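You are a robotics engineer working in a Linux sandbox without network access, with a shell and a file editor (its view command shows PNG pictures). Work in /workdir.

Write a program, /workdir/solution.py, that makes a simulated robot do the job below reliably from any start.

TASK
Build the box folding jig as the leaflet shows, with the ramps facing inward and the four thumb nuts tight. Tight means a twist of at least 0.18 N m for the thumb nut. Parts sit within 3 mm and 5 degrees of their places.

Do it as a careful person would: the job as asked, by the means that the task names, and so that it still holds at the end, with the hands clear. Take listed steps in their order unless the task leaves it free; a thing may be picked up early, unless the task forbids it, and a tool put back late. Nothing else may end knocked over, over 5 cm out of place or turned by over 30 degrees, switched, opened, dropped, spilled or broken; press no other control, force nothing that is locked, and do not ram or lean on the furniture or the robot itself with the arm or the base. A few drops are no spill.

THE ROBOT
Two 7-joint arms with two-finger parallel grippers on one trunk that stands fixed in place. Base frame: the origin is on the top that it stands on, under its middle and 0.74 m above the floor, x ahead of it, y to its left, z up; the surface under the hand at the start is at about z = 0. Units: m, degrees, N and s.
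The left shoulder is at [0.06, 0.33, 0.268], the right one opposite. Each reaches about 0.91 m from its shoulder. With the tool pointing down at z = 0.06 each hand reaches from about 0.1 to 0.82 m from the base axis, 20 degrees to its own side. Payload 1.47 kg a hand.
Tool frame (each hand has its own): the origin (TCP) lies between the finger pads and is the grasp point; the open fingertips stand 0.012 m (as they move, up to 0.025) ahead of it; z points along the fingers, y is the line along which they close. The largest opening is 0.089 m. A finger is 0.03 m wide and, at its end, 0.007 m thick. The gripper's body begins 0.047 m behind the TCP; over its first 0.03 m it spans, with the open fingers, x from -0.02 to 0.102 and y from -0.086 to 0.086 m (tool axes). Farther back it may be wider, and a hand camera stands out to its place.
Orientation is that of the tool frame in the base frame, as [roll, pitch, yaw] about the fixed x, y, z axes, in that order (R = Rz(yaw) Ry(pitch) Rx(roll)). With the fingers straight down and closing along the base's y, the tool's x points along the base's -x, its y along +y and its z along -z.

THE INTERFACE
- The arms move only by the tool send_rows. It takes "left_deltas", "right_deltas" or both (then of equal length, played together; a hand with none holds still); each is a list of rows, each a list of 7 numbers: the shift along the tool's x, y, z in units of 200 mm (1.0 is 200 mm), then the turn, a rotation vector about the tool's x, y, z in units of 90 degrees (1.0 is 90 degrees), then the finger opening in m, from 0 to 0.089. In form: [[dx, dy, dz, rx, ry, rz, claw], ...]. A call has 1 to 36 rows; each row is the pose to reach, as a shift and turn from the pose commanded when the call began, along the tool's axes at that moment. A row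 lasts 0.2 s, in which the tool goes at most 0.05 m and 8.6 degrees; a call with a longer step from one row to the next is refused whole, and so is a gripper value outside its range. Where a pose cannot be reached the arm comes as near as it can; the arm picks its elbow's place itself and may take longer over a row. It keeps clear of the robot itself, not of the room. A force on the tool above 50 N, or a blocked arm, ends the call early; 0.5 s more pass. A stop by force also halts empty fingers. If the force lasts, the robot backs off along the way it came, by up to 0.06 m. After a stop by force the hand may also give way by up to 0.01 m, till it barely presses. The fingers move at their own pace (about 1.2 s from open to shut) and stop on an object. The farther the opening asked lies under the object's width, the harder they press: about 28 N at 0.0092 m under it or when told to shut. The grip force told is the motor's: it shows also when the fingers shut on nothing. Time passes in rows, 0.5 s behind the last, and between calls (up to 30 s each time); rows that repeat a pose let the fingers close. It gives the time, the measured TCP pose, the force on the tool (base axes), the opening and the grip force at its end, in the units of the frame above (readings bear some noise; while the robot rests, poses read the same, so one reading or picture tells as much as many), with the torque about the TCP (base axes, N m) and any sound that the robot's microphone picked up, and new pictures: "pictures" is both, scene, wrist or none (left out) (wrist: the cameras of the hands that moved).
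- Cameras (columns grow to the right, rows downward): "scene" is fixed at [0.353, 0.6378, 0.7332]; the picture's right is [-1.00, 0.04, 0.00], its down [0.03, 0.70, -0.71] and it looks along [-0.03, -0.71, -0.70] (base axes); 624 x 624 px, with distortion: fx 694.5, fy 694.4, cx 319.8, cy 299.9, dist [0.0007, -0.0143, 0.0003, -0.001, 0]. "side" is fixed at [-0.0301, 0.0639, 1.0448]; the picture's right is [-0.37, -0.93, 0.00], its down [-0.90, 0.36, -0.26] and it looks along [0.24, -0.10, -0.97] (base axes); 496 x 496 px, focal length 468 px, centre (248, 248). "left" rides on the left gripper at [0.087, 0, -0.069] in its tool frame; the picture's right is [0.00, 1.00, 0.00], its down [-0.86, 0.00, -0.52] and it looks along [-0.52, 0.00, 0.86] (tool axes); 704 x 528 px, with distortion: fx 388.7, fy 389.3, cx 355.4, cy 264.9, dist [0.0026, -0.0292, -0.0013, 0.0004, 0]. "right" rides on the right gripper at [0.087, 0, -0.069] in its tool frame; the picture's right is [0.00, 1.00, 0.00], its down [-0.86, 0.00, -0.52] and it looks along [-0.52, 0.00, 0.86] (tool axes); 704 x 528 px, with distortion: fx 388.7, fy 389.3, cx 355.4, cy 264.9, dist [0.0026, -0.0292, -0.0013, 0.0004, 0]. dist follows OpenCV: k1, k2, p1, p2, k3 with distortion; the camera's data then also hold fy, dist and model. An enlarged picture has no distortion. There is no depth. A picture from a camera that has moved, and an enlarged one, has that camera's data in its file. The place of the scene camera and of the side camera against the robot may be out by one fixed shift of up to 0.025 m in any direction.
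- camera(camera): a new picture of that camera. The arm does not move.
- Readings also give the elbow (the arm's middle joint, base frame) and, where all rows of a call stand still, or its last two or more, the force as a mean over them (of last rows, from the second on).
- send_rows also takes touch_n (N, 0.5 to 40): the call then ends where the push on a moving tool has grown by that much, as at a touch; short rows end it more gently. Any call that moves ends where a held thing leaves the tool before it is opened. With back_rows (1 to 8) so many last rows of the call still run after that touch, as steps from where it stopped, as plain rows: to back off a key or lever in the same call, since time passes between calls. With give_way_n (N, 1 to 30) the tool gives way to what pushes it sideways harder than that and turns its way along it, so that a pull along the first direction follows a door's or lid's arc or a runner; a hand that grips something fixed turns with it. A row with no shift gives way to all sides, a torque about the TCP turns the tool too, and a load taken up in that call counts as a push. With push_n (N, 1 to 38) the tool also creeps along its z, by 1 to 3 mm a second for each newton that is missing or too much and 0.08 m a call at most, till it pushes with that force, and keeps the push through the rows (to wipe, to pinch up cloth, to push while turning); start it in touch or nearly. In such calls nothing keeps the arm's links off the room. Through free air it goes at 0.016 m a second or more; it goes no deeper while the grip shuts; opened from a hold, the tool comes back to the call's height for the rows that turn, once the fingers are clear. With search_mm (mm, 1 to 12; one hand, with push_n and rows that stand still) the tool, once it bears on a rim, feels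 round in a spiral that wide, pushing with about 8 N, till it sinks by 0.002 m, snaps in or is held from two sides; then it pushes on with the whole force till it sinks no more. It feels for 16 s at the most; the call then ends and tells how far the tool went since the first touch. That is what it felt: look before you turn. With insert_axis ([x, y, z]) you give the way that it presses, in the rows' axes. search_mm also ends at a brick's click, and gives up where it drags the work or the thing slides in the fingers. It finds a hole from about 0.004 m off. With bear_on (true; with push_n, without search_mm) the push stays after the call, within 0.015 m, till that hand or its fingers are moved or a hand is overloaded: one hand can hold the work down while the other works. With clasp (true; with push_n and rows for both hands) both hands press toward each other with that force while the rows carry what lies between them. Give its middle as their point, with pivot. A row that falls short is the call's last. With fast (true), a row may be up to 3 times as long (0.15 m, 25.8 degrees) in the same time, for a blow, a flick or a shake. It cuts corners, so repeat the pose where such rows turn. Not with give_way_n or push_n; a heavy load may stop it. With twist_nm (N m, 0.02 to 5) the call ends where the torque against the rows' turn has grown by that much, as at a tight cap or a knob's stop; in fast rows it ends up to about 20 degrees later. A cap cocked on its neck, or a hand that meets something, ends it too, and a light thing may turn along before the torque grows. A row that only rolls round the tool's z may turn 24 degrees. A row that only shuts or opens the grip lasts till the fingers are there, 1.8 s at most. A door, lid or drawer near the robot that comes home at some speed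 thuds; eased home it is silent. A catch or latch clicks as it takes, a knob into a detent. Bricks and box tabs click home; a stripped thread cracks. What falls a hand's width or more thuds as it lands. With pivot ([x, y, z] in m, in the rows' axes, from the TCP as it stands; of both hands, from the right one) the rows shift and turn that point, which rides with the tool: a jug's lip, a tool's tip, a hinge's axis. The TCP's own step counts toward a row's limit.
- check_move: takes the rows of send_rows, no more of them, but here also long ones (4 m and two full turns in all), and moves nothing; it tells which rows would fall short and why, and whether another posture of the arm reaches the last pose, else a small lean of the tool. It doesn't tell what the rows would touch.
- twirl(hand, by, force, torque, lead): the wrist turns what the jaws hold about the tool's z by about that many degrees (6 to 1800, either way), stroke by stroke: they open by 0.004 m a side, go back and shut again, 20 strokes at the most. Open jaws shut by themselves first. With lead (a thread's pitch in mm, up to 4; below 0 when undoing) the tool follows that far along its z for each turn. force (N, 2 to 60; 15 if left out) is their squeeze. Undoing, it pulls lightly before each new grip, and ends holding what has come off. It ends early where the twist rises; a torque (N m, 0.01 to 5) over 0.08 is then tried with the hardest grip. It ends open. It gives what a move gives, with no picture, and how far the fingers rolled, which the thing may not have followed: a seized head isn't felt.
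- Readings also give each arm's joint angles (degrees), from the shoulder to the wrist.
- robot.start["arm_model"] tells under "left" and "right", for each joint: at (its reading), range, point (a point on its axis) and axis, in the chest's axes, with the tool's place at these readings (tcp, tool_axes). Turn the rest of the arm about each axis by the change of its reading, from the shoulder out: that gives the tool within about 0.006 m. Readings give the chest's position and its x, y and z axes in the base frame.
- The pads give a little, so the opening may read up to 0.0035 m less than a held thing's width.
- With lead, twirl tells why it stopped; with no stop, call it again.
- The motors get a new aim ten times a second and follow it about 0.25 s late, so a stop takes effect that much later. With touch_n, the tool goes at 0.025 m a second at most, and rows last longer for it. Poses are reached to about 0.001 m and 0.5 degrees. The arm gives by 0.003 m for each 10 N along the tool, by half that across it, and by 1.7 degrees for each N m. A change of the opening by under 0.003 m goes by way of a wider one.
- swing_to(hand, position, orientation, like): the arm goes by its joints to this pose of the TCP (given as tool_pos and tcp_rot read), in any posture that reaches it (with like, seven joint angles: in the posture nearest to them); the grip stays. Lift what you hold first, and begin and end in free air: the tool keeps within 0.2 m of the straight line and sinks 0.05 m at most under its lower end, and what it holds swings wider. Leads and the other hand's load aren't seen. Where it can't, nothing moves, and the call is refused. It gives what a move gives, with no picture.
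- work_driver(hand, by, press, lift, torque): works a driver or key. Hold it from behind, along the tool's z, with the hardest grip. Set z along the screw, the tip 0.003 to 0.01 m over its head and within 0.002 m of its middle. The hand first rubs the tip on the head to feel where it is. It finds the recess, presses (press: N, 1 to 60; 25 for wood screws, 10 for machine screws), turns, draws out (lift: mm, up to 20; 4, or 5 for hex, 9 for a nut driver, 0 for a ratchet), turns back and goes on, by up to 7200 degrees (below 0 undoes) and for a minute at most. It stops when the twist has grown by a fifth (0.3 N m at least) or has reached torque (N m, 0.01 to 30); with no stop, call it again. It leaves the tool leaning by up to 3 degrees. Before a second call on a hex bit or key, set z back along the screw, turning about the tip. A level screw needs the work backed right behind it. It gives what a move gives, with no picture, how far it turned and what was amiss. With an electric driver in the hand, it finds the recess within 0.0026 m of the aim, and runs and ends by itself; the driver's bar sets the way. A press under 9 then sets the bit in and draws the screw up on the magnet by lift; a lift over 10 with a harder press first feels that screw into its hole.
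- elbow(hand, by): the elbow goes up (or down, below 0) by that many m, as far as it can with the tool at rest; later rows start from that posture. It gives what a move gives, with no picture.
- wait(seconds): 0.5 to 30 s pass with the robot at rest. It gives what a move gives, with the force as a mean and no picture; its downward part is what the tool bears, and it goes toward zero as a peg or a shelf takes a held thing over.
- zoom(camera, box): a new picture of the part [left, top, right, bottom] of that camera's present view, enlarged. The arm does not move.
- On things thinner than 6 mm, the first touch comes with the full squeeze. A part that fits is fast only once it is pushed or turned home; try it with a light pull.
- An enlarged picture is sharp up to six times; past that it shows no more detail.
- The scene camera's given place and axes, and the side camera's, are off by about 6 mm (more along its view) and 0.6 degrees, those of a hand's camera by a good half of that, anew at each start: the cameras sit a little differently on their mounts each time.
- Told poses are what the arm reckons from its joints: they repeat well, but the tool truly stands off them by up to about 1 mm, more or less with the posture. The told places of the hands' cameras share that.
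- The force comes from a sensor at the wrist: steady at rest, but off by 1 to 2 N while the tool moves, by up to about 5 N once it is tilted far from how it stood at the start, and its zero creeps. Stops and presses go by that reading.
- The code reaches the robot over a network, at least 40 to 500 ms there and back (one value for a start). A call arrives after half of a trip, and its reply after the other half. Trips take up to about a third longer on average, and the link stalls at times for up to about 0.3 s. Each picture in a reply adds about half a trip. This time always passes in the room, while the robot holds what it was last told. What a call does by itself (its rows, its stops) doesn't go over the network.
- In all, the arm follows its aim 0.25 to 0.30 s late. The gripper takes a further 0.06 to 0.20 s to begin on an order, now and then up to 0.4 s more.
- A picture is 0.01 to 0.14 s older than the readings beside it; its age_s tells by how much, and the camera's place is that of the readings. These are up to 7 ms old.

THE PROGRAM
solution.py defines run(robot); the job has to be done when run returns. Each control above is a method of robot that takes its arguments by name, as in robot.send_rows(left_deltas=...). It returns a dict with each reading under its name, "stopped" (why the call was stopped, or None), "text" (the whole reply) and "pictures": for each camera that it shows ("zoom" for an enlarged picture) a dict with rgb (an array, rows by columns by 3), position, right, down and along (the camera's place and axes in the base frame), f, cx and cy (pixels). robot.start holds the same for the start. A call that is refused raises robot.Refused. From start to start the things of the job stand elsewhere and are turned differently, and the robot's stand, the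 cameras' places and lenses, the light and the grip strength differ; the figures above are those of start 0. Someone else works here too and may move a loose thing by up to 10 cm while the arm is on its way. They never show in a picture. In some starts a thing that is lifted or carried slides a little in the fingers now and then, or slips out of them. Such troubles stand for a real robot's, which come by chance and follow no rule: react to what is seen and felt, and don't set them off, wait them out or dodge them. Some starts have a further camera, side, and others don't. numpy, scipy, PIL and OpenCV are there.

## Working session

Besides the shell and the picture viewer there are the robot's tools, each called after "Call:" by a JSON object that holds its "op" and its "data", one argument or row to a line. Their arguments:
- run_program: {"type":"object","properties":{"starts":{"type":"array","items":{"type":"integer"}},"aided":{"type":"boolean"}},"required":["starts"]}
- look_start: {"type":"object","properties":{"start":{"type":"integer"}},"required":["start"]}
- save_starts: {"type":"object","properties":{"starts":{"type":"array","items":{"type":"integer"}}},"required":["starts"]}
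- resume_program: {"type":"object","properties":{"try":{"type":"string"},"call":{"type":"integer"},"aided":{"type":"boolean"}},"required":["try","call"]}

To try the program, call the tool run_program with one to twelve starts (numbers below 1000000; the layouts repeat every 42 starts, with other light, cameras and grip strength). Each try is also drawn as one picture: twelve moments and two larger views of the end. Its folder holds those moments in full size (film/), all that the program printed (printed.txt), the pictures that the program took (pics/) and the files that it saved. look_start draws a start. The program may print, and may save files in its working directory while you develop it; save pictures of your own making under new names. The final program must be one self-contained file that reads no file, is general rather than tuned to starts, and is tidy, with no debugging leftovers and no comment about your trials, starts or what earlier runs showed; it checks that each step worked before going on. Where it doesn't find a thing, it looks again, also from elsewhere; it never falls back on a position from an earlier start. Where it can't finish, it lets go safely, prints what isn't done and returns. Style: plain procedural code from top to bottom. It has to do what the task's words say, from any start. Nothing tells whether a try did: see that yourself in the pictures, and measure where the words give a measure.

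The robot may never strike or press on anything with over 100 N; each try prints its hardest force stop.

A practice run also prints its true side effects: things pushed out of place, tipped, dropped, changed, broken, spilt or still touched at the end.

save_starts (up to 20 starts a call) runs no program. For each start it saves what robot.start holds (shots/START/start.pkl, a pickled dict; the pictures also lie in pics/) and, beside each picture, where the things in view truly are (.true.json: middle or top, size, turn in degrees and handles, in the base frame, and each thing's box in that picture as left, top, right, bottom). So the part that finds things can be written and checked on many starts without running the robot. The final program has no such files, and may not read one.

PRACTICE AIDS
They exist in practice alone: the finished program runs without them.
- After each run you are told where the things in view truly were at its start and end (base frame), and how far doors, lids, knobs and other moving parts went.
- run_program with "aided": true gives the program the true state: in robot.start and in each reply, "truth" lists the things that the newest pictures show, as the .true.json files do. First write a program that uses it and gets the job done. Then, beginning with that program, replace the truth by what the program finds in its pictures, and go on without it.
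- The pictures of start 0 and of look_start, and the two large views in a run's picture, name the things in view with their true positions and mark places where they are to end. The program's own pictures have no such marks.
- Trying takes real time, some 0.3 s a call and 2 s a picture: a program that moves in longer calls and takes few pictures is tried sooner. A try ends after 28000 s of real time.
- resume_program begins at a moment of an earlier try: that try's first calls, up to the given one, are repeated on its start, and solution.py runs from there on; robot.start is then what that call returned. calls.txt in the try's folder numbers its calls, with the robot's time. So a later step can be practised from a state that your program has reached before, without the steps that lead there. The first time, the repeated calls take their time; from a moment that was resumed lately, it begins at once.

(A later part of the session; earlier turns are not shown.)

```bash
cd /workdir && ls && wc -l src/*.py && cat mk.sh && cat dev/guard.py && cat dev/ev.sh
```

```text
__pycache__
dev
mk.sh
mont.py
pics
pk2png.py
runs
shots
solution.py
src
start0
tab.py
tab.txt
  261 src/1_shapes.py
  328 src/2_motion.py
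  188 src/3_seeing.py
  260 src/4_finding.py
  145 src/5_grips.py
  531 src/6_job.py
 1713 total
#!/bin/bash
# mk.sh limit extra...
L=$1; shift
cat src/*.py > solution.py; sed "s/LIMIT_S/$L/" dev/guard.py >> solution.py; for f in "$@"; do cat $f >> solution.py; done
python3 -m py_compile solution.py; grep -nE "^ *while " solution.py


# ---- dev only
import time as _time, pickle as _pickle, traceback as _tb
np.set_printoptions(precision=1,suppress=True,linewidth=200)
_T0=_time.time(); _LIMIT=LIMIT_S; _LOG=open('log.txt','w')
def _log(*a): print(*a,file=_LOG,flush=True)
def _lite(job):
    d={k:v for k,v in vars(job).items() if k!='robot'}
    d['reading']={x:y for x,y in job.reading.items() if x not in('pictures','truth')}
    d['parts']=[SimpleNamespace(**{**vars(p),'views':[]}) for p in job.parts]; return d
_begin=begin
def begin(robot):
    global _T0
    _T0=_time.time(); return _begin(robot)
_call=call
def call(job,name,**a):
    if _time.time()-_T0>_LIMIT: _log('DEV TIME BUDGET'); raise SystemExit('dev time budget')
    t=_time.time()
    try: r=_call(job,name,**a)
    except job.robot.Refused as e:
        _log('#%d REFUSED'%job.calls,name,np.array(a.get('position',0))*1000,np.round(a.get('like',0)),str(e)[:200]); raise
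    hand=a.get('hand') or ('left' if 'left_deltas' in a else 'right')
    if name in('camera','zoom'):
        c=dict(list(r['pictures'].values())[0]); c['rgb']=cv2.imencode('.jpg',c['rgb'],[1,96,cv2.IMWRITE_JPEG_SAMPLING_FACTOR,cv2.IMWRITE_JPEG_SAMPLING_FACTOR_444])[1]
        _pickle.dump(dict(pic=c,args=a,truth=r.get('truth'),job=_lite(job)),open('v%04d.pkl'%job.calls,'wb'))
        _log('#%d %s %s [%.1f/%d]'%(job.calls,name,a['camera'],_time.time()-t,_time.time()-_T0))
    elif hand+'_tool_pos' in r:
        extra=[l[:170] for l in r['text'].split('\n') if not l.startswith(('time','left_','right_','chest','left j','right j','head'))]
        off=' off %d'%np.abs(np.array(a['like'])-r[hand+'_joint angles']).max() if 'like' in a else ''
        _log('#%d %s %s t=%s'%(job.calls,name[:5],hand[0],r['time']),np.round(np.array(r[hand+'_tool_pos'])*1000,1).tolist(),r[hand+'_tcp_rot'],'F',r[hand+'_ft_force'],'Tz',r[hand+'_ft_torque'][2],'w %.1f'%(1000*r[hand+'_width']),('q %s%s'%(np.round(r[hand+'_joint angles']).astype(int).tolist(),off) if off else ''),'!%s'%extra if extra else '','[%d]'%(_time.time()-_T0))
    return r
def _ps(job,p):
    P=pose_of(job,p); return '%s%s y%.0f t%.0f%s%s'%(p.kind[:2],middle_of(p.kind,P),yaw_of(P),tilt_of(P),' in '+p.hand[0] if p.hand else '',' seat%d'%p.seat if p.seat is not None else '')
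def _wrap(name,pre=None,post=None):
    f=globals()[name]
    def g(job,*a,**k):
        if pre: _log('>',name,pre(job,*a,**k))
        r=f(job,*a,**k)
        if post:
            s=post(r,job,*a,**k)
            if s: _log('  <',name,s)
        return r
    globals()[name]=g
_wrap('survey',None,lambda r,job:'base %s %.1f '%(job.base[:3,3],yaw_of(job.base))+str([difference(np.eye(4),m) for m in job.mounts.values()])+'; '.join(_ps(job,p)+' q%.2f'%p.quality for p in job.parts))
_wrap('pick_up',lambda job,p,w,t:_ps(job,p)+' %s cost %.1f grip %.1f'%(w.hand,w.cost,w.grip.cost),lambda r,job,p,*a:'' if p.hand else 'FAILED')
_wrap('locate',None,lambda r,job,v,p,g,*a,**k:'%s %s q%.2f %s'%(p.kind[:2],'held' if p.hand else 'loose' if p.seat is None else 'seat',r[1],difference(g[0],r[0])) if len(v)<3 and not p.hand else '')
_wrap('fit',None,lambda r,job,v,kind,g,*a,**k:'base s%.2f %s'%(r[1],difference(g,r[0])[[0,1,2,5]]) if kind=='base' else '')
_wrap('check_seat',None,lambda r,job,p,v:'' if r else 'NOT SEATED')
_ch=check_hold
def check_hold(job,p):
    b=p.pose; r=_ch(job,p); _log('  < hold',('q%.2f %s %.1f'%(p.quality,middle_of(p.kind,p.pose)-middle_of(p.kind,b),apart(b,p.pose)[1])+(' SLID' if np.linalg.norm(middle_of(p.kind,p.pose)-middle_of(p.kind,b))>3 or apart(b,p.pose)[1]>4 else '')) if r else 'SLIPPED'); return r
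_wrap('look_again',None,lambda r,job,h,p:_ps(job,p) if r else 'GONE')
_wrap('sink_onto',None,lambda r,job,h,g:'%s %s'%('ok' if (tool_pose(job,h)-g)[2,3]<2.5 else 'STUCK',(tool_pose(job,h)-g)[:3,3]))
for _n in('put_aside','hand_over','tighten','fit_in_place'): _wrap(_n,lambda job,p,*a:_ps(job,p))
for _n in('search','find_base_again'): _wrap(_n,lambda job,*a:'SEARCH %s'%(a,))
_wrap('square_up',lambda job,c:'SQUARED %.1f'%c.skew)
_wrap('inspect',lambda job,k:str(list(k)))
_wrap('travel',None,lambda r,job,h,g,*a,**k:'' if r else 'NOTRAVEL %s %s'%(h,g.round()))
_run=run
def run(robot):
    try: _run(robot); _log('END',int(_time.time()-_T0))
    except Exception: _log('CRASH',_tb.format_exc()); print('CRASH')
#!/bin/bash
for r in "$@"; do echo "== ${r#runs/} $(grep -oE "SLIPPED|SLID|GONE|STUCK|NOT SEATED|NOTRAVEL|SEARCH|FAILED|CRASH|REFUSED|BUDGET|SQUARED|first touch|> put_aside|> hand_over" $r/log.txt | sort | uniq -c | awk '{printf "%s%s:%s ",$2,$3,$1}') $(grep END $r/log.txt)"; done
```

```bash
cd /workdir && cat src/1_shapes.py src/2_motion.py
```

```text
"""Builds the box folding jig: long fences, short fences, corner clamps, thumb nuts.

Lengths are in millimetres and angles in degrees. A pose is a 4 x 4 matrix.
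"""
from itertools import product
from types import SimpleNamespace

import cv2
import numpy as np
from scipy.optimize import least_squares
from scipy.spatial import ConvexHull
from scipy.spatial.transform import Rotation

HANDS = ("left", "right")
OTHER = {"left": "right", "right": "left"}
PARTS = {"long fence": 2, "short fence": 2, "clamp": 4, "nut": 4}
CORNERS = ((1, 1), (-1, 1), (-1, -1), (1, -1))

BOARD_TOP = 8.0
DECK = 28.0
PIN_TOP = 42.0
CLAMP_SEAT = 44.0
THREAD_START = 64.0
STUD_TOP = 72.0
THREAD_LENGTH = 8.0
THREAD_PITCH = 1.25
NUT_TORQUE = 0.26

CAMERA_IN_TOOL = np.array([87.0, 0.0, -69.0])
CAMERA_LEAN = 31.0
WIDE_OPEN = 89.0
PARK_POSTURE = np.array([-40.0, -35.0, 0.0, 125.0, 0.0, 90.0, 0.0])
MOST_CALLS = 1500


class GiveUp(Exception):
    """The job cannot be finished."""


# ---------------------------------------------------------------- poses

def frame(shift=(0, 0, 0), turn=(0, 0, 0)):
    pose = np.eye(4)
    pose[:3, :3] = cv2.Rodrigues(np.radians(np.asarray(turn, float)))[0]
    pose[:3, 3] = shift
    return pose


def spin(angle):
    return frame(turn=(0, 0, angle))


def raised(pose, height):
    return frame((0, 0, height)) @ pose


def inverse(pose):
    return np.linalg.inv(pose)


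def apply(pose, points):
    return np.asarray(points, float) @ pose[:3, :3].T + pose[:3, 3]


def difference(start, end):
    """Shift and turn that lead from one pose to another, in the axes of the first."""
    step = inverse(start) @ end
    return np.r_[step[:3, 3], Rotation.from_matrix(step[:3, :3]).as_rotvec(degrees=True)]


def apart(start, end):
    step = difference(start, end)
    return np.linalg.norm(step[:3]), np.linalg.norm(step[3:])


def tilt_of(pose):
    return np.degrees(np.arccos(np.clip(pose[2, 2], -1, 1)))


def yaw_of(pose):
    return np.degrees(np.arctan2(pose[1, 0], pose[0, 0]))


def unit(vectors):
    return vectors / (np.linalg.norm(vectors, axis=-1, keepdims=True) + 1e-12)


POINT_DOWN = frame(turn=(180, 0, 0))


# ---------------------------------------------------------------- shapes

def solid(corners):
    """A convex body as its corners and its bounding planes."""
    corners = np.array(corners, float)
    return corners, np.unique(ConvexHull(corners).equations.round(6) + 0.0, axis=0)


def block(x_span, y_span, z_span):
    return solid(list(product(x_span, y_span, z_span)))


def drum(x, y, radius, z_span, sides=12):
    return solid([(x + radius * np.cos(a), y + radius * np.sin(a), z)
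                  for a in np.arange(sides) * 2 * np.pi / sides for z in z_span])


def placed(solids, pose):
    return [(apply(pose, corners), planes @ inverse(pose)) for corners, planes in solids]


def edge(*corners, step=2.5):
    """Points along a chain of straight edges, each followed by its direction."""
    rows = []
    for start, end in zip(np.array(corners[:-1], float), np.array(corners[1:], float)):
        count = max(2, int(np.linalg.norm(end - start) / step) - 1)
        rows += [np.r_[start + (end - start) * (k + 1) / (count + 1), unit(end - start)]
                 for k in range(count)]
    return np.array(rows)


def outline(corners, z, step=2.5):
    return edge(*[(x, y, z) for x, y in [*corners, corners[0]]], step=step)


def ring(x, y, z, radius, count):
    a = np.arange(count) * 2 * np.pi / count
    return np.c_[x + radius * np.cos(a), y + radius * np.sin(a), np.full(count, z),
                 -np.sin(a), np.cos(a), np.zeros(count)]


def shape(solids, edges, posts=(), roughness=0.12):
    """Posts are upright cylinders (x, y, radius, foot, top) whose outline depends on the view."""
    corners = np.vstack([body[0] for body in solids])
    middle = (corners.min(0) + corners.max(0)) / 2
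    return SimpleNamespace(solids=solids, edges=np.vstack(edges), posts=posts, corners=corners,
                           middle=middle, roughness=roughness)


def fence_shape(half, height):
    """Origin under the middle of the foot; the ramp faces -y."""
    body = half - 19
    profile = [(15, 16), (15, height), (-1, height), (-15, height - 15), (-15, 16)]
    edges = [outline([(half * sx, 15 * sy) for sx, sy in CORNERS], 0, 3.5)]
    edges += [edge((-body, y, z), (body, y, z), step=3.5) for y, z in profile[1:4]]
    for end in (-1, 1):
        edges.append(edge(*[(end * body, y, z) for y, z in profile + profile[:1]]))
        edges.append(edge((end * body, -15, 16), (end * half, -15, 16),
                          (end * half, 15, 16), (end * body, 15, 16)))
        edges += [edge((end * half, y, 0), (end * half, y, 16)) for y in (-15, 15)]
        edges.append(ring(end * (half - 10), 0, 16, 4.75, 16))
    return shape([block((-half, half), (-15, 15), (0, 16)),
                  solid([(x, y, z) for x in (-body, body)
                         for y, z in profile[1:4] + [(-15, 0), (15, 0)]])], edges)


def clamp_shape(half=11.75, arm=41.75):
    """Origin under the hole; the arms run along -x and -y."""
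    plan = [(half, half), (-arm, half), (-arm, -half), (-half, -half), (-half, -arm), (half, -arm)]
    edges = [outline(plan, 0), outline(plan, 12), ring(0, 0, 12, 4.85, 20)]
    edges += [edge((x, y, 0), (x, y, 12)) for x, y in plan]
    return shape([block((-arm, half), (-half, half), (0, 12)), block((-half, half), (-arm, half), (0, 12))], edges)


def nut_shape():
    """A knurled disc on a low boss."""
    edges = [ring(0, 0, z, radius, count) for z, radius, count
             in ((14, 4.2, 28), (14, 14.5, 79), (3.8, 14.5, 79), (0, 8.8, 44), (0, 4.2, 28))]
    return shape([drum(0, 0, 14.6, (3.8, 14), 36), drum(0, 0, 8.8, (0, 4), 24)], edges, [(0, 0, 14.85, 4, 14)], 0.4)


def base_shape():
    """Origin on the table under the middle; x runs along the long fences."""
    solids = [block((-130, 130), (-110, 110), (0, DECK - 0.7))]
    edges = [outline([(130 * sx, 110 * sy) for sx, sy in CORNERS], DECK - 0.7, 6),
             outline([(80 * sx, 60 * sy) for sx, sy in CORNERS], DECK + 1.2, 3)]
    posts = []
    for sx, sy in CORNERS:
        for x, y in ((65 * sx, 78 * sy), (98 * sx, 45 * sy)):
            solids.append(drum(x, y, 4, (DECK, PIN_TOP), 6))
            edges.append(ring(x, y, PIN_TOP, 2.8, 8))
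        x, y = 101 * sx, 81 * sy
        solids += [drum(x, y, 12, (DECK, CLAMP_SEAT)), drum(x, y, 3.9, (CLAMP_SEAT, STUD_TOP), 8)]
        edges += [ring(x, y, CLAMP_SEAT, 11.9, 16), ring(x, y, STUD_TOP, 3, 10)]
        posts.append((x, y, 3.95, CLAMP_SEAT + 4, STUD_TOP - 2))
    return shape(solids, edges, posts, roughness=0.2)


def board_shape():
    return shape([block((-140, 140), (-90, 90), (0, BOARD_TOP))],
                 [outline([(140 * sx, 90 * sy) for sx, sy in CORNERS], z, 8) for z in (0, BOARD_TOP)],
                 roughness=0.6)


SHEET = frame(turn=(0, -60, 0))
DRAWINGS = [(193, 150, 28, 40), (193, 50, 28, 40), (193, -50, 28, 40), (193, -150, 28, 40),
            (57, 150, 28, 40), (75, 25, 45, 62), (71, -127, 58, 70), (291, 78, 14, 130)]


def leaflet_shape():
    """Origin under the sheet's lower edge. In the frame SHEET, x runs up the sheet; DRAWINGS are
    the middles and half sizes of what is printed there."""
    edges = [edge(*apply(SHEET, [(x + dx * sx, y + dy * sy, 0) for sx, sy in CORNERS + CORNERS[:1]]), step=8)
             for x, y, dx, dy in ((157, 0, 151, 210), (71, -127, 51, 61))]
    return shape([solid([(x, y, z) for x, z in ((0, 0), (196, 0), (160, 267), (154, 267))
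                         for y in (-210, 210)])], edges, roughness=1.0)


SHAPES = {"long fence": fence_shape(75, 52), "short fence": fence_shape(55, 44), "clamp": clamp_shape(),
          "nut": nut_shape(), "base": base_shape(), "board": board_shape(), "leaflet": leaflet_shape()}

SEATS = {
    "long fence": [frame((0, 78, DECK)), frame((0, -78, DECK), (0, 0, 180))],
    "short fence": [frame((98, 0, DECK), (0, 0, -90)), frame((-98, 0, DECK), (0, 0, 90))],
    "clamp": [frame((101 * sx, 81 * sy, CLAMP_SEAT), (0, 0, 90 * k))
              for k, (sx, sy) in enumerate(CORNERS)],
    "nut": [frame((101 * sx, 81 * sy, THREAD_START)) for sx, sy in CORNERS],
}

TRUNK = [block((-110, 75), (-25, 25), (85, 111)), drum(0, 0, 50, (0, 85)),
         solid([(x + dx, dy, z) for x, z in ((0, 112), (-110, 760)) for dx, dy in product((-18, 18), repeat=2)])]
COLUMNS = [drum(60, y, radius, z_span, 24) for y in (-330, 330)
           for radius, z_span in ((46, (0, 29)), (75, (29, 100)), (63, (100, 200)))]
TRUNK += COLUMNS + [drum(60, y, 66, (0, 14)) for y in (-330, 330)]

# The wall ahead, its shelf and the wall to the left, from the corner where they meet the table.
ROOM = [block((0, 300), (-2500, 300), (0, 1500)), block((-260, 0), (-2500, 0), (740, 1500)),
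        block((-2000, 0), (0, 300), (0, 1500))]


def fingertip_lead(opening):
    """How far the fingertips stand ahead of the TCP; the fingers swing on 55 mm links."""
    return np.sqrt(55 ** 2 - (opening / 2 - 9) ** 2) - 30


FINGER_PROFILE = ((0, 7), (6, 7), (9, 11), (21, 11), (30, 12), (38, 16), (47, 24), (56, 34), (70, 42))


def finger_points(opening):
    """Points on both fingers and their links, in the tool frame."""
    return np.array([(x, side * (opening / 2 + share * thick), fingertip_lead(opening) - back)
                     for side in (-1, 1) for back, thick in FINGER_PROFILE
                     for share in (0, 1) for x in (-15, -5, 5, 15)])


HAND_BALLS = np.array([(0, y, -66, 21) for y in (-48, -24, 0, 24, 48)]
                      + [(0, y, z, 39) for y in (-16, 16) for z in (-100, -125)]
                      + [(0, 0, z, 44) for z in (-155, -185, -215, -245, -270)]
                      + [(89, 0, -76, 24), (68, 0, -98, 20), (46, 0, -115, 20)], float)

# Balls that cover an arm: the place along the link, the place along its joint's axis, the radius.
COLUMN_BALLS = ((200, 0, 48), (130, 0, 48), (65, 0, 56))
UPPER_ARM_BALLS = ((0, 0, 66), (0, 62, 54), (85, 62, 52), (150, 0, 58), (150, 55, 50), (220, 0, 56))
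ELBOW_BALLS = ((0, -50, 56), (0, 32, 56))
FOREARM_BALLS = ((290, 0, 58), (230, 0, 50), (170, -15, 48))
WRIST_BALLS = ((115, -45, 42), (60, -50, 44), (0, -40, 54), (0, 35, 54))
ELBOW = len(COLUMN_BALLS + UPPER_ARM_BALLS)
WRIST = ELBOW + len(ELBOW_BALLS + FOREARM_BALLS)
HAND = WRIST + len(WRIST_BALLS)
OWN_MARGIN = 20.0
COLUMN_MARGIN = 7.0


# ---------------------------------------------------------------- the arms and their room

def read_arm(start, hand):
    model = start["arm_model"][hand]
    chest = 1000 * np.array(start["chest position"])
    tool = frame(1000 * np.array(model["tcp"]) + chest)
    tool[:3, :3] = Rotation.from_matrix(np.array(model["tool_axes"]).T).as_matrix()
    axes = unit(np.array(model["axis"], float))
    limits = np.array(model["range"], float)
    return SimpleNamespace(at=np.array(model["at"]), low=limits[:, 0] + 3, high=limits[:, 1] - 3,
                           points=1000 * np.array(model["point"]) + chest, axes=axes, tool=tool, side=np.sign(axes[0, 2]),
                           skews=np.array([np.cross(np.eye(3), axis) for axis in axes]))


def arm_at(arm, postures):
    """Tool poses, joint points and joint axes for a batch of postures."""
    angles = np.radians(np.atleast_2d(postures) - arm.at)[..., None, None]
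    turns = np.eye(3) + np.sin(angles) * arm.skews + (1 - np.cos(angles)) * (arm.skews @ arm.skews)
    links = np.tile(np.eye(4), (len(angles), 7, 1, 1))
    links[..., :3, :3] = turns
    links[..., :3, 3] = arm.points - np.einsum("njab,jb->nja", turns, arm.points)
    for joint in range(1, 7):
        links[:, joint] = links[:, joint - 1] @ links[:, joint]
    points = np.einsum("njab,jb->nja", links[..., :3, :3], arm.points) + links[..., :3, 3]
    return links[:, 6] @ arm.tool, points, np.einsum("njab,jb->nja", links[..., :3, :3], arm.axes)


def solve_arm(arm, targets, seeds, rounds=14, free_wrist=0):
    """Postures near the seeds that put the tool at the targets, and which of them do."""
    targets, postures = np.array(targets), np.array(seeds, float)
    for turn in range(rounds):
        tools, points, axes = arm_at(arm, postures)
        twist = Rotation.from_matrix(targets[:, :3, :3] @ tools[:, :3, :3].transpose(0, 2, 1))
        error = np.c_[targets[:, :3, 3] - tools[:, :3, 3], 250 * twist.as_rotvec()]
        levers = np.concatenate([np.cross(axes, tools[:, None, :3, 3] - points), 250 * axes], axis=2)
        damping = (25 + 0.02 * (error ** 2).sum(1))[:, None, None] * np.eye(6)
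        for _ in range(2):
            pull = np.linalg.solve(levers.transpose(0, 2, 1) @ levers + damping, error[..., None])
            step = np.degrees(levers @ pull)[..., 0]
            levers[((postures <= arm.low) & (step < 0)) | ((postures >= arm.high) & (step > 0))] = 0
        postures += step * np.minimum(1, 25 / (np.abs(step).max(1, keepdims=True) + 1e-9))
        if turn < free_wrist:
            rest = np.degrees((twist.as_rotvec() * axes[:, 6]).sum(1))
            postures[:, 6] = (postures[:, 6] + 0.6 * rest + 180) % 360 - 180
        postures = np.clip(postures, arm.low, arm.high)
    return postures, np.linalg.norm(error, axis=1) < 1


def arm_balls(arm, postures):
    """Centres and radii of balls that cover the arm from its foot to its hand, without the fingers."""
    tools, points, axes = arm_at(arm, postures)
    links = ((1, np.array((0, 0, -1)), COLUMN_BALLS), (1, arm.side * axes[:, 2], UPPER_ARM_BALLS),
             (3, 0, ELBOW_BALLS), (5, -arm.side * axes[:, 4], FOREARM_BALLS + WRIST_BALLS))
    centres = [points[:, joint] + along * direction + aside * arm.side * axes[:, joint]
               for joint, direction, balls in links for along, aside, _ in balls]
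    radii = [radius for _, _, balls in links for _, _, radius in balls]
    return np.hstack([np.stack(centres, axis=1), spread(tools, HAND_BALLS[:, :3])]), np.r_[radii, HAND_BALLS[:, 3]]


def gap_to(solids, points, radii=0.0):
    """Least distance from the solids for each batch of points or balls, counted up to 40 mm."""
    radii = np.broadcast_to(radii, points.shape[1:2])
    low, high = points.min(1) - radii.max() - 40, points.max(1) + radii.max() + 40
    gaps = np.full(len(points), 40.0)
    for corners, planes in solids:
        near = ((low < corners.max(0)) & (high > corners.min(0))).all(1)
        if near.any():
            distance = (points[near] @ planes[:, :3].T + planes[:, 3]).max(2) - radii
            gaps[near] = np.minimum(gaps[near], distance.min(1))
    return gaps


def spread(poses, points):
    poses = np.asarray(poses)
    return np.einsum("nab,kb->nka", poses[:, :3, :3], points) + poses[:, None, :3, 3]


def pose_of(job, part):
    if part.hand:
        return tool_pose(job, part.hand) @ part.pose
    return part.pose if part.seat is None else job.base @ part.pose


def obstacles(job, without=None):
    solids = TRUNK + placed(ROOM, frame(job.corner)) + job.leaflet + job.boards
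    if job.base is not None:
        solids = solids + placed(SHAPES["base"].solids, job.base)
    for part in job.parts:
        if part is not without:
            solids = solids + placed(SHAPES[part.kind].solids, pose_of(job, part))
    return solids


def held_by(job, hand):
    return next((part for part in job.parts if part.hand == hand), None)


def ball_gap(first, first_radii, second, second_radii):
    distance = np.linalg.norm(first[:, :, None] - second[:, None], axis=3)
    return (distance - first_radii[:, None] - second_radii).min((1, 2))


def arm_gaps(job, hand, postures, solids, other_posture):
    """Room between the arm (without its fingers) and the solids, the table, itself and the other arm."""
    centres, radii = arm_balls(job.arms[hand], postures)
    gaps = [gap_to(solids, centres[:, ELBOW:], radii[ELBOW:]), (centres[:, ELBOW:, 2] - radii[ELBOW:]).min(1),
            gap_to(COLUMNS, centres[:, WRIST:], radii[WRIST:]) - COLUMN_MARGIN,
            ball_gap(centres[:, WRIST:], radii[WRIST:], centres[:, :ELBOW - 1], radii[:ELBOW - 1]) - OWN_MARGIN]
    if other_posture is not None:
        other, _ = arm_balls(job.arms[OTHER[hand]], other_posture)
        gaps.append(ball_gap(centres, radii, other, radii) - OWN_MARGIN)
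    return np.array(gaps)


def strain(arm, postures):
    """How awkward postures are: near the joints' limits, twisted, stretched out or bent backward."""
    room = np.minimum(postures - arm.low, arm.high - postures)
    return ((np.clip(1 - room / 18, 0, 1) ** 2).sum(1) * 2 + np.abs(postures[:, [2, 4]]).sum(1) / 70
            + np.clip((55 - postures[:, 3]) / 12, 0, None) + np.clip((-60 - postures[:, 1]) / 15, 0, None)
            + 4 * (postures[:, 5] < 10))


# Postures from which the search for a reach begins: plain, then with the elbow or the wrist turned either way.
STYLES = np.array([(45, -10, -50, 135, -10, 55, 0), (95, 45, -105, 160, 65, 50, 0),
                   (0, 20, 0, 165, 140, 10, 0), (90, -35, -75, 160, 135, -50, 0)], float)
STYLES = np.vstack([(0, -10, 0, 125, 0, 60, 0), STYLES, STYLES * (-1, 1, -1, 1, -1, 1, 1)])


def reach_options(job, hand, entries, ends, solids, other_posture=PARK_POSTURE):
    """For each pair of poses: cost and entry posture of the best way to go straight between them."""
    arm, count = job.arms[hand], len(entries)
    if not count:
        return np.zeros(0), np.zeros((0, 7))
    entries, ends = np.array(entries), np.array(ends)
    offset = entries[:, :3, 3] - 200 * entries[:, :3, 2] - arm.points[0]
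    bearing = np.degrees(np.arctan2(offset[:, 1], offset[:, 0])) * arm.side
    seeds = np.tile(STYLES, (count, 1, 1))
    seeds[..., 0] += bearing[:, None]
    first, good = solve_arm(arm, entries.repeat(len(STYLES), 0), seeds.reshape(-1, 7), 28, 12)
    last, arrives = solve_arm(arm, ends.repeat(len(STYLES), 0), first, 9)
    good &= arrives & (np.abs(last - first).max(1) < 50)
    costs = np.full(len(good), np.inf)
    if good.any():
        gap = np.minimum(arm_gaps(job, hand, first[good], solids, other_posture),
                         arm_gaps(job, hand, last[good], solids, other_posture)).min(0)
        cost = (np.maximum(strain(arm, first[good]), strain(arm, last[good]))
                + np.abs(first[good] - posture_of(job, hand)).max(1) / 150
                + 4 * np.clip(1 - gap / 30, 0, 1) ** 2)
        costs[good] = np.where(gap > 4, cost, np.inf)
    for refused_hand, posture in job.refused:
        if refused_hand == hand:
            wrists = spread([arm_at(arm, posture)[0][0], *entries], [(0, 0, 0), (0, 0, -200)])
            costs += 5 * (np.abs(wrists[1:] - wrists[0]).max((1, 2)) < 25).repeat(len(STYLES))
            costs += 25 * (np.abs(first - posture).max(1) < 12)
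    best = costs.reshape(count, -1).argmin(1) + np.arange(count) * len(STYLES)
    return costs[best], first[best]


# ---------------------------------------------------------------- moving

def call(job, name, **arguments):
    job.calls += 1
    if job.calls == MOST_CALLS:
        raise GiveUp("too many attempts were needed")
    reply = getattr(job.robot, name)(**arguments)
    if "left_tool_pos" in reply:
        job.reading = reply
    return reply


def tool_pose(job, hand):
    pose = frame(1000 * np.array(job.reading[hand + "_tool_pos"]))
    pose[:3, :3] = Rotation.from_euler("xyz", job.reading[hand + "_tcp_rot"], degrees=True).as_matrix()
    return pose


def posture_of(job, hand):
    return np.array(job.reading[hand + "_joint angles"], float)


def opening_of(job, hand):
    return 1000 * job.reading[hand + "_width"]


def send(job, hand, steps, **options):
    """Plays shifts and turns from the present aim and keeps track of the new aim."""
    rows = [[*(np.asarray(step) / [200, 200, 200, 90, 90, 90]).tolist(), float(job.claw[hand]) / 1000]
            for step in steps]
    reply = call(job, "send_rows", **{hand + "_deltas": rows}, **options)
    job.aim[hand] = job.aim[hand] @ frame(steps[-1][:3], steps[-1][3:])
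    shift, turn = apart(job.aim[hand], tool_pose(job, hand))
    arrived = not reply["stopped"] and shift < 3 and turn < 2
    if not arrived or "push_n" in options:
        job.aim[hand] = tool_pose(job, hand)
    return arrived


def glide(job, hand, target, stride=25.0, **options):
    """Moves the tool straight to a pose and tells whether it got there."""
    whole = difference(job.aim[hand], target)
    count = np.ceil(max(np.linalg.norm(whole[:3]) / stride, np.linalg.norm(whole[3:]) / 7))
    count = int(np.clip(count, 1, 35))
    return send(job, hand, [whole * min(1, (k + 1) / count) for k in range(count + 1)], **options)


def set_claw(job, hand, opening):
    if job.claw[hand] != min(opening, WIDE_OPEN):
        job.claw[hand] = min(opening, WIDE_OPEN)
        send(job, hand, np.zeros((2, 6)))


def between(start, end):
    count = int(np.abs(end - start).max() / 3) + 2
    return np.linspace(start, end, count)


def swing_gaps(job, hand, postures, solids):
    """The least of each of the arm's gaps over some postures, and the same for its fingers and its load."""
    points = finger_points(opening_of(job, hand))[::3]
    load = held_by(job, hand)
    if load:
        points = np.vstack([points, apply(load.pose, SHAPES[load.kind].edges[::4, :3])])
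    points = spread(arm_at(job.arms[hand], postures)[0], points)
    return np.r_[gap_to(solids, points).min(), points[..., 2].min(),
                 arm_gaps(job, hand, postures, solids, posture_of(job, OTHER[hand])).min(1)]


def route(job, hand, goal, margin=18, steepest=-0.25):
    """The plainest chain of postures that leads clear of everything to the goal, or None."""
    arm, start = job.arms[hand], posture_of(job, hand)
    solids, ends = obstacles(job, held_by(job, hand)), np.array([start, goal])
    margins = np.minimum(margin, swing_gaps(job, hand, ends, solids) - 2)
    tools = arm_at(arm, ends)[0]
    firsts, lasts = [[]], [[]]
    for shift in ((0, 0, 60), (0, 0, 140), (-70, 0, 100), (70, 0, 100), (70, 0, 20), (0, 0, 230)):
        postures, reached = solve_arm(arm, frame(shift) @ tools, ends)
        for detours, posture, good in zip((firsts, lasts), postures, reached & (tools[:, 2, 3] + shift[2] < 430)):
            detours += [[posture]] * int(good)
    middles = [[]] + [[np.r_[bearing, PARK_POSTURE[1:6], (start[6] + goal[6]) / 2]]
                      for bearing in ((start[0] + goal[0]) / 2, start[0], goal[0], 0)]
    chains = [np.array([start, *first, *middle, *last, goal]) for first, middle, last in product(firsts, middles, lasts)]
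    passable = {}
    for chain in sorted(chains, key=lambda chain: (np.abs(np.diff(chain[:, :6], axis=0)).max(1) + 10).sum()):
        for a, b in zip(chain, chain[1:]):
            if (*a, *b) not in passable:
                downward = arm_at(arm, between(a, b))[0][:, 2, 2].max() < max(steepest, tools[:, 2, 2].max() + 0.1)
                passable[(*a, *b)] = downward and (swing_gaps(job, hand, between(a, b), solids) >= margins).all()
            if not passable[(*a, *b)]:
                break
        else:
            return list(chain)
    return None


def legs(job, hand, start, end, depth=0):
    """Cuts a swing into pieces in which the tool stays near the straight line and a load tips little."""
    tools = arm_at(job.arms[hand], np.linspace(start, end, 9))[0]
    path, tips = tools[:, :3, 3], held_by(job, hand) and (tools[:, 2, :3] @ tools[0, 2, :3]).min() < 0.88
    bow = np.linalg.norm(path - np.linspace(path[0], path[-1], 9), axis=1).max()
    sag = min(path[0, 2], path[-1, 2]) - path[:, 2].min()
    if depth >= 3 or (bow < 90 and sag < 25 and np.abs(end - start)[:6].max() < 100 and not tips):
        return [end]
    middle = (start + end) / 2
    return legs(job, hand, start, middle, depth + 1) + legs(job, hand, middle, end, depth + 1)


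def swing(job, hand, posture, pose=None, halvings=3):
    """Swings an arm to a posture; with a load, a swing that is refused is tried in shorter ones."""
    pose = arm_at(job.arms[hand], posture)[0][0] if pose is None else pose
    try:
        reply = call(job, "swing_to", hand=hand, position=(pose[:3, 3] / 1000).tolist(), like=posture.tolist(),
                     orientation=Rotation.from_matrix(pose[:3, :3]).as_euler("xyz", degrees=True).tolist())
    except job.robot.Refused:
        return bool(halvings and held_by(job, hand)
                    and swing(job, hand, (posture_of(job, hand) + posture) / 2, None, halvings - 1)
                    and swing(job, hand, posture, pose, halvings - 1))
    arrived = not reply["stopped"] and apart(pose, tool_pose(job, hand))[0] < 4
    job.aim[hand] = pose if arrived else tool_pose(job, hand)
    return arrived and not has_slipped(job, hand)


def has_slipped(job, hand):
    part = held_by(job, hand)
    return part is not None and opening_of(job, hand) < 9


def travel(job, hand, goal, pose=None, clear_other=True):
    """Takes the arm through free air to a posture; the other arm makes way if it has to."""
    other = OTHER[hand]
    mine, radii = arm_balls(job.arms[hand], between(posture_of(job, hand), goal))
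    theirs, _ = arm_balls(job.arms[other], posture_of(job, other))
    crowded = clear_other and ball_gap(mine, radii, theirs, radii).min() < 90
    chain = None if crowded else route(job, hand, goal)
    if not chain and clear_other:
        park(job, other)
        chain = route(job, hand, goal)
    chain = chain or route(job, hand, goal, 10, 0.4)
    if chain:
        stops = [stop for a, b in zip(chain, chain[1:]) for stop in legs(job, hand, a, b)]
        if all(swing(job, hand, stop) for stop in stops[:-1]) and swing(job, hand, goal, pose):
            return True
    if not has_slipped(job, hand):
        job.refused.append((hand, goal))
    return False


def park(job, hand):
    now = posture_of(job, hand)
    goal = np.r_[PARK_POSTURE[:6], np.clip(now[6], -150, 150)]
    return np.abs(now - goal).max() < 12 or travel(job, hand, goal, clear_other=False)


def go_and_face(job, hands, point, distance, leans=(8, 20), bearings=range(0, 360, 30)):
    """Points a hand's camera at a point from above and returns that hand, or None."""
    sight = frame(CAMERA_IN_TOOL, (0, -CAMERA_LEAN, 0)) @ frame((0, 0, distance))
    poses = [frame(point, (0, 0, bearing)) @ POINT_DOWN @ frame(turn=(0, -lean, 0)) @ inverse(sight)
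             for lean in leans for bearing in bearings]
    choices = []
    for hand in hands:
        costs, postures = reach_options(job, hand, poses, poses, obstacles(job, held_by(job, hand)))
        costs += np.repeat(np.arange(len(leans)), len(bearings))
        choices += [(cost, hand, posture, pose) for cost, posture, pose in zip(costs, postures, poses) if cost < 20]
    for _, hand, posture, pose in sorted(choices, key=lambda choice: choice[0])[:3]:
        if travel(job, hand, posture, pose):
            return hand
    return None
```

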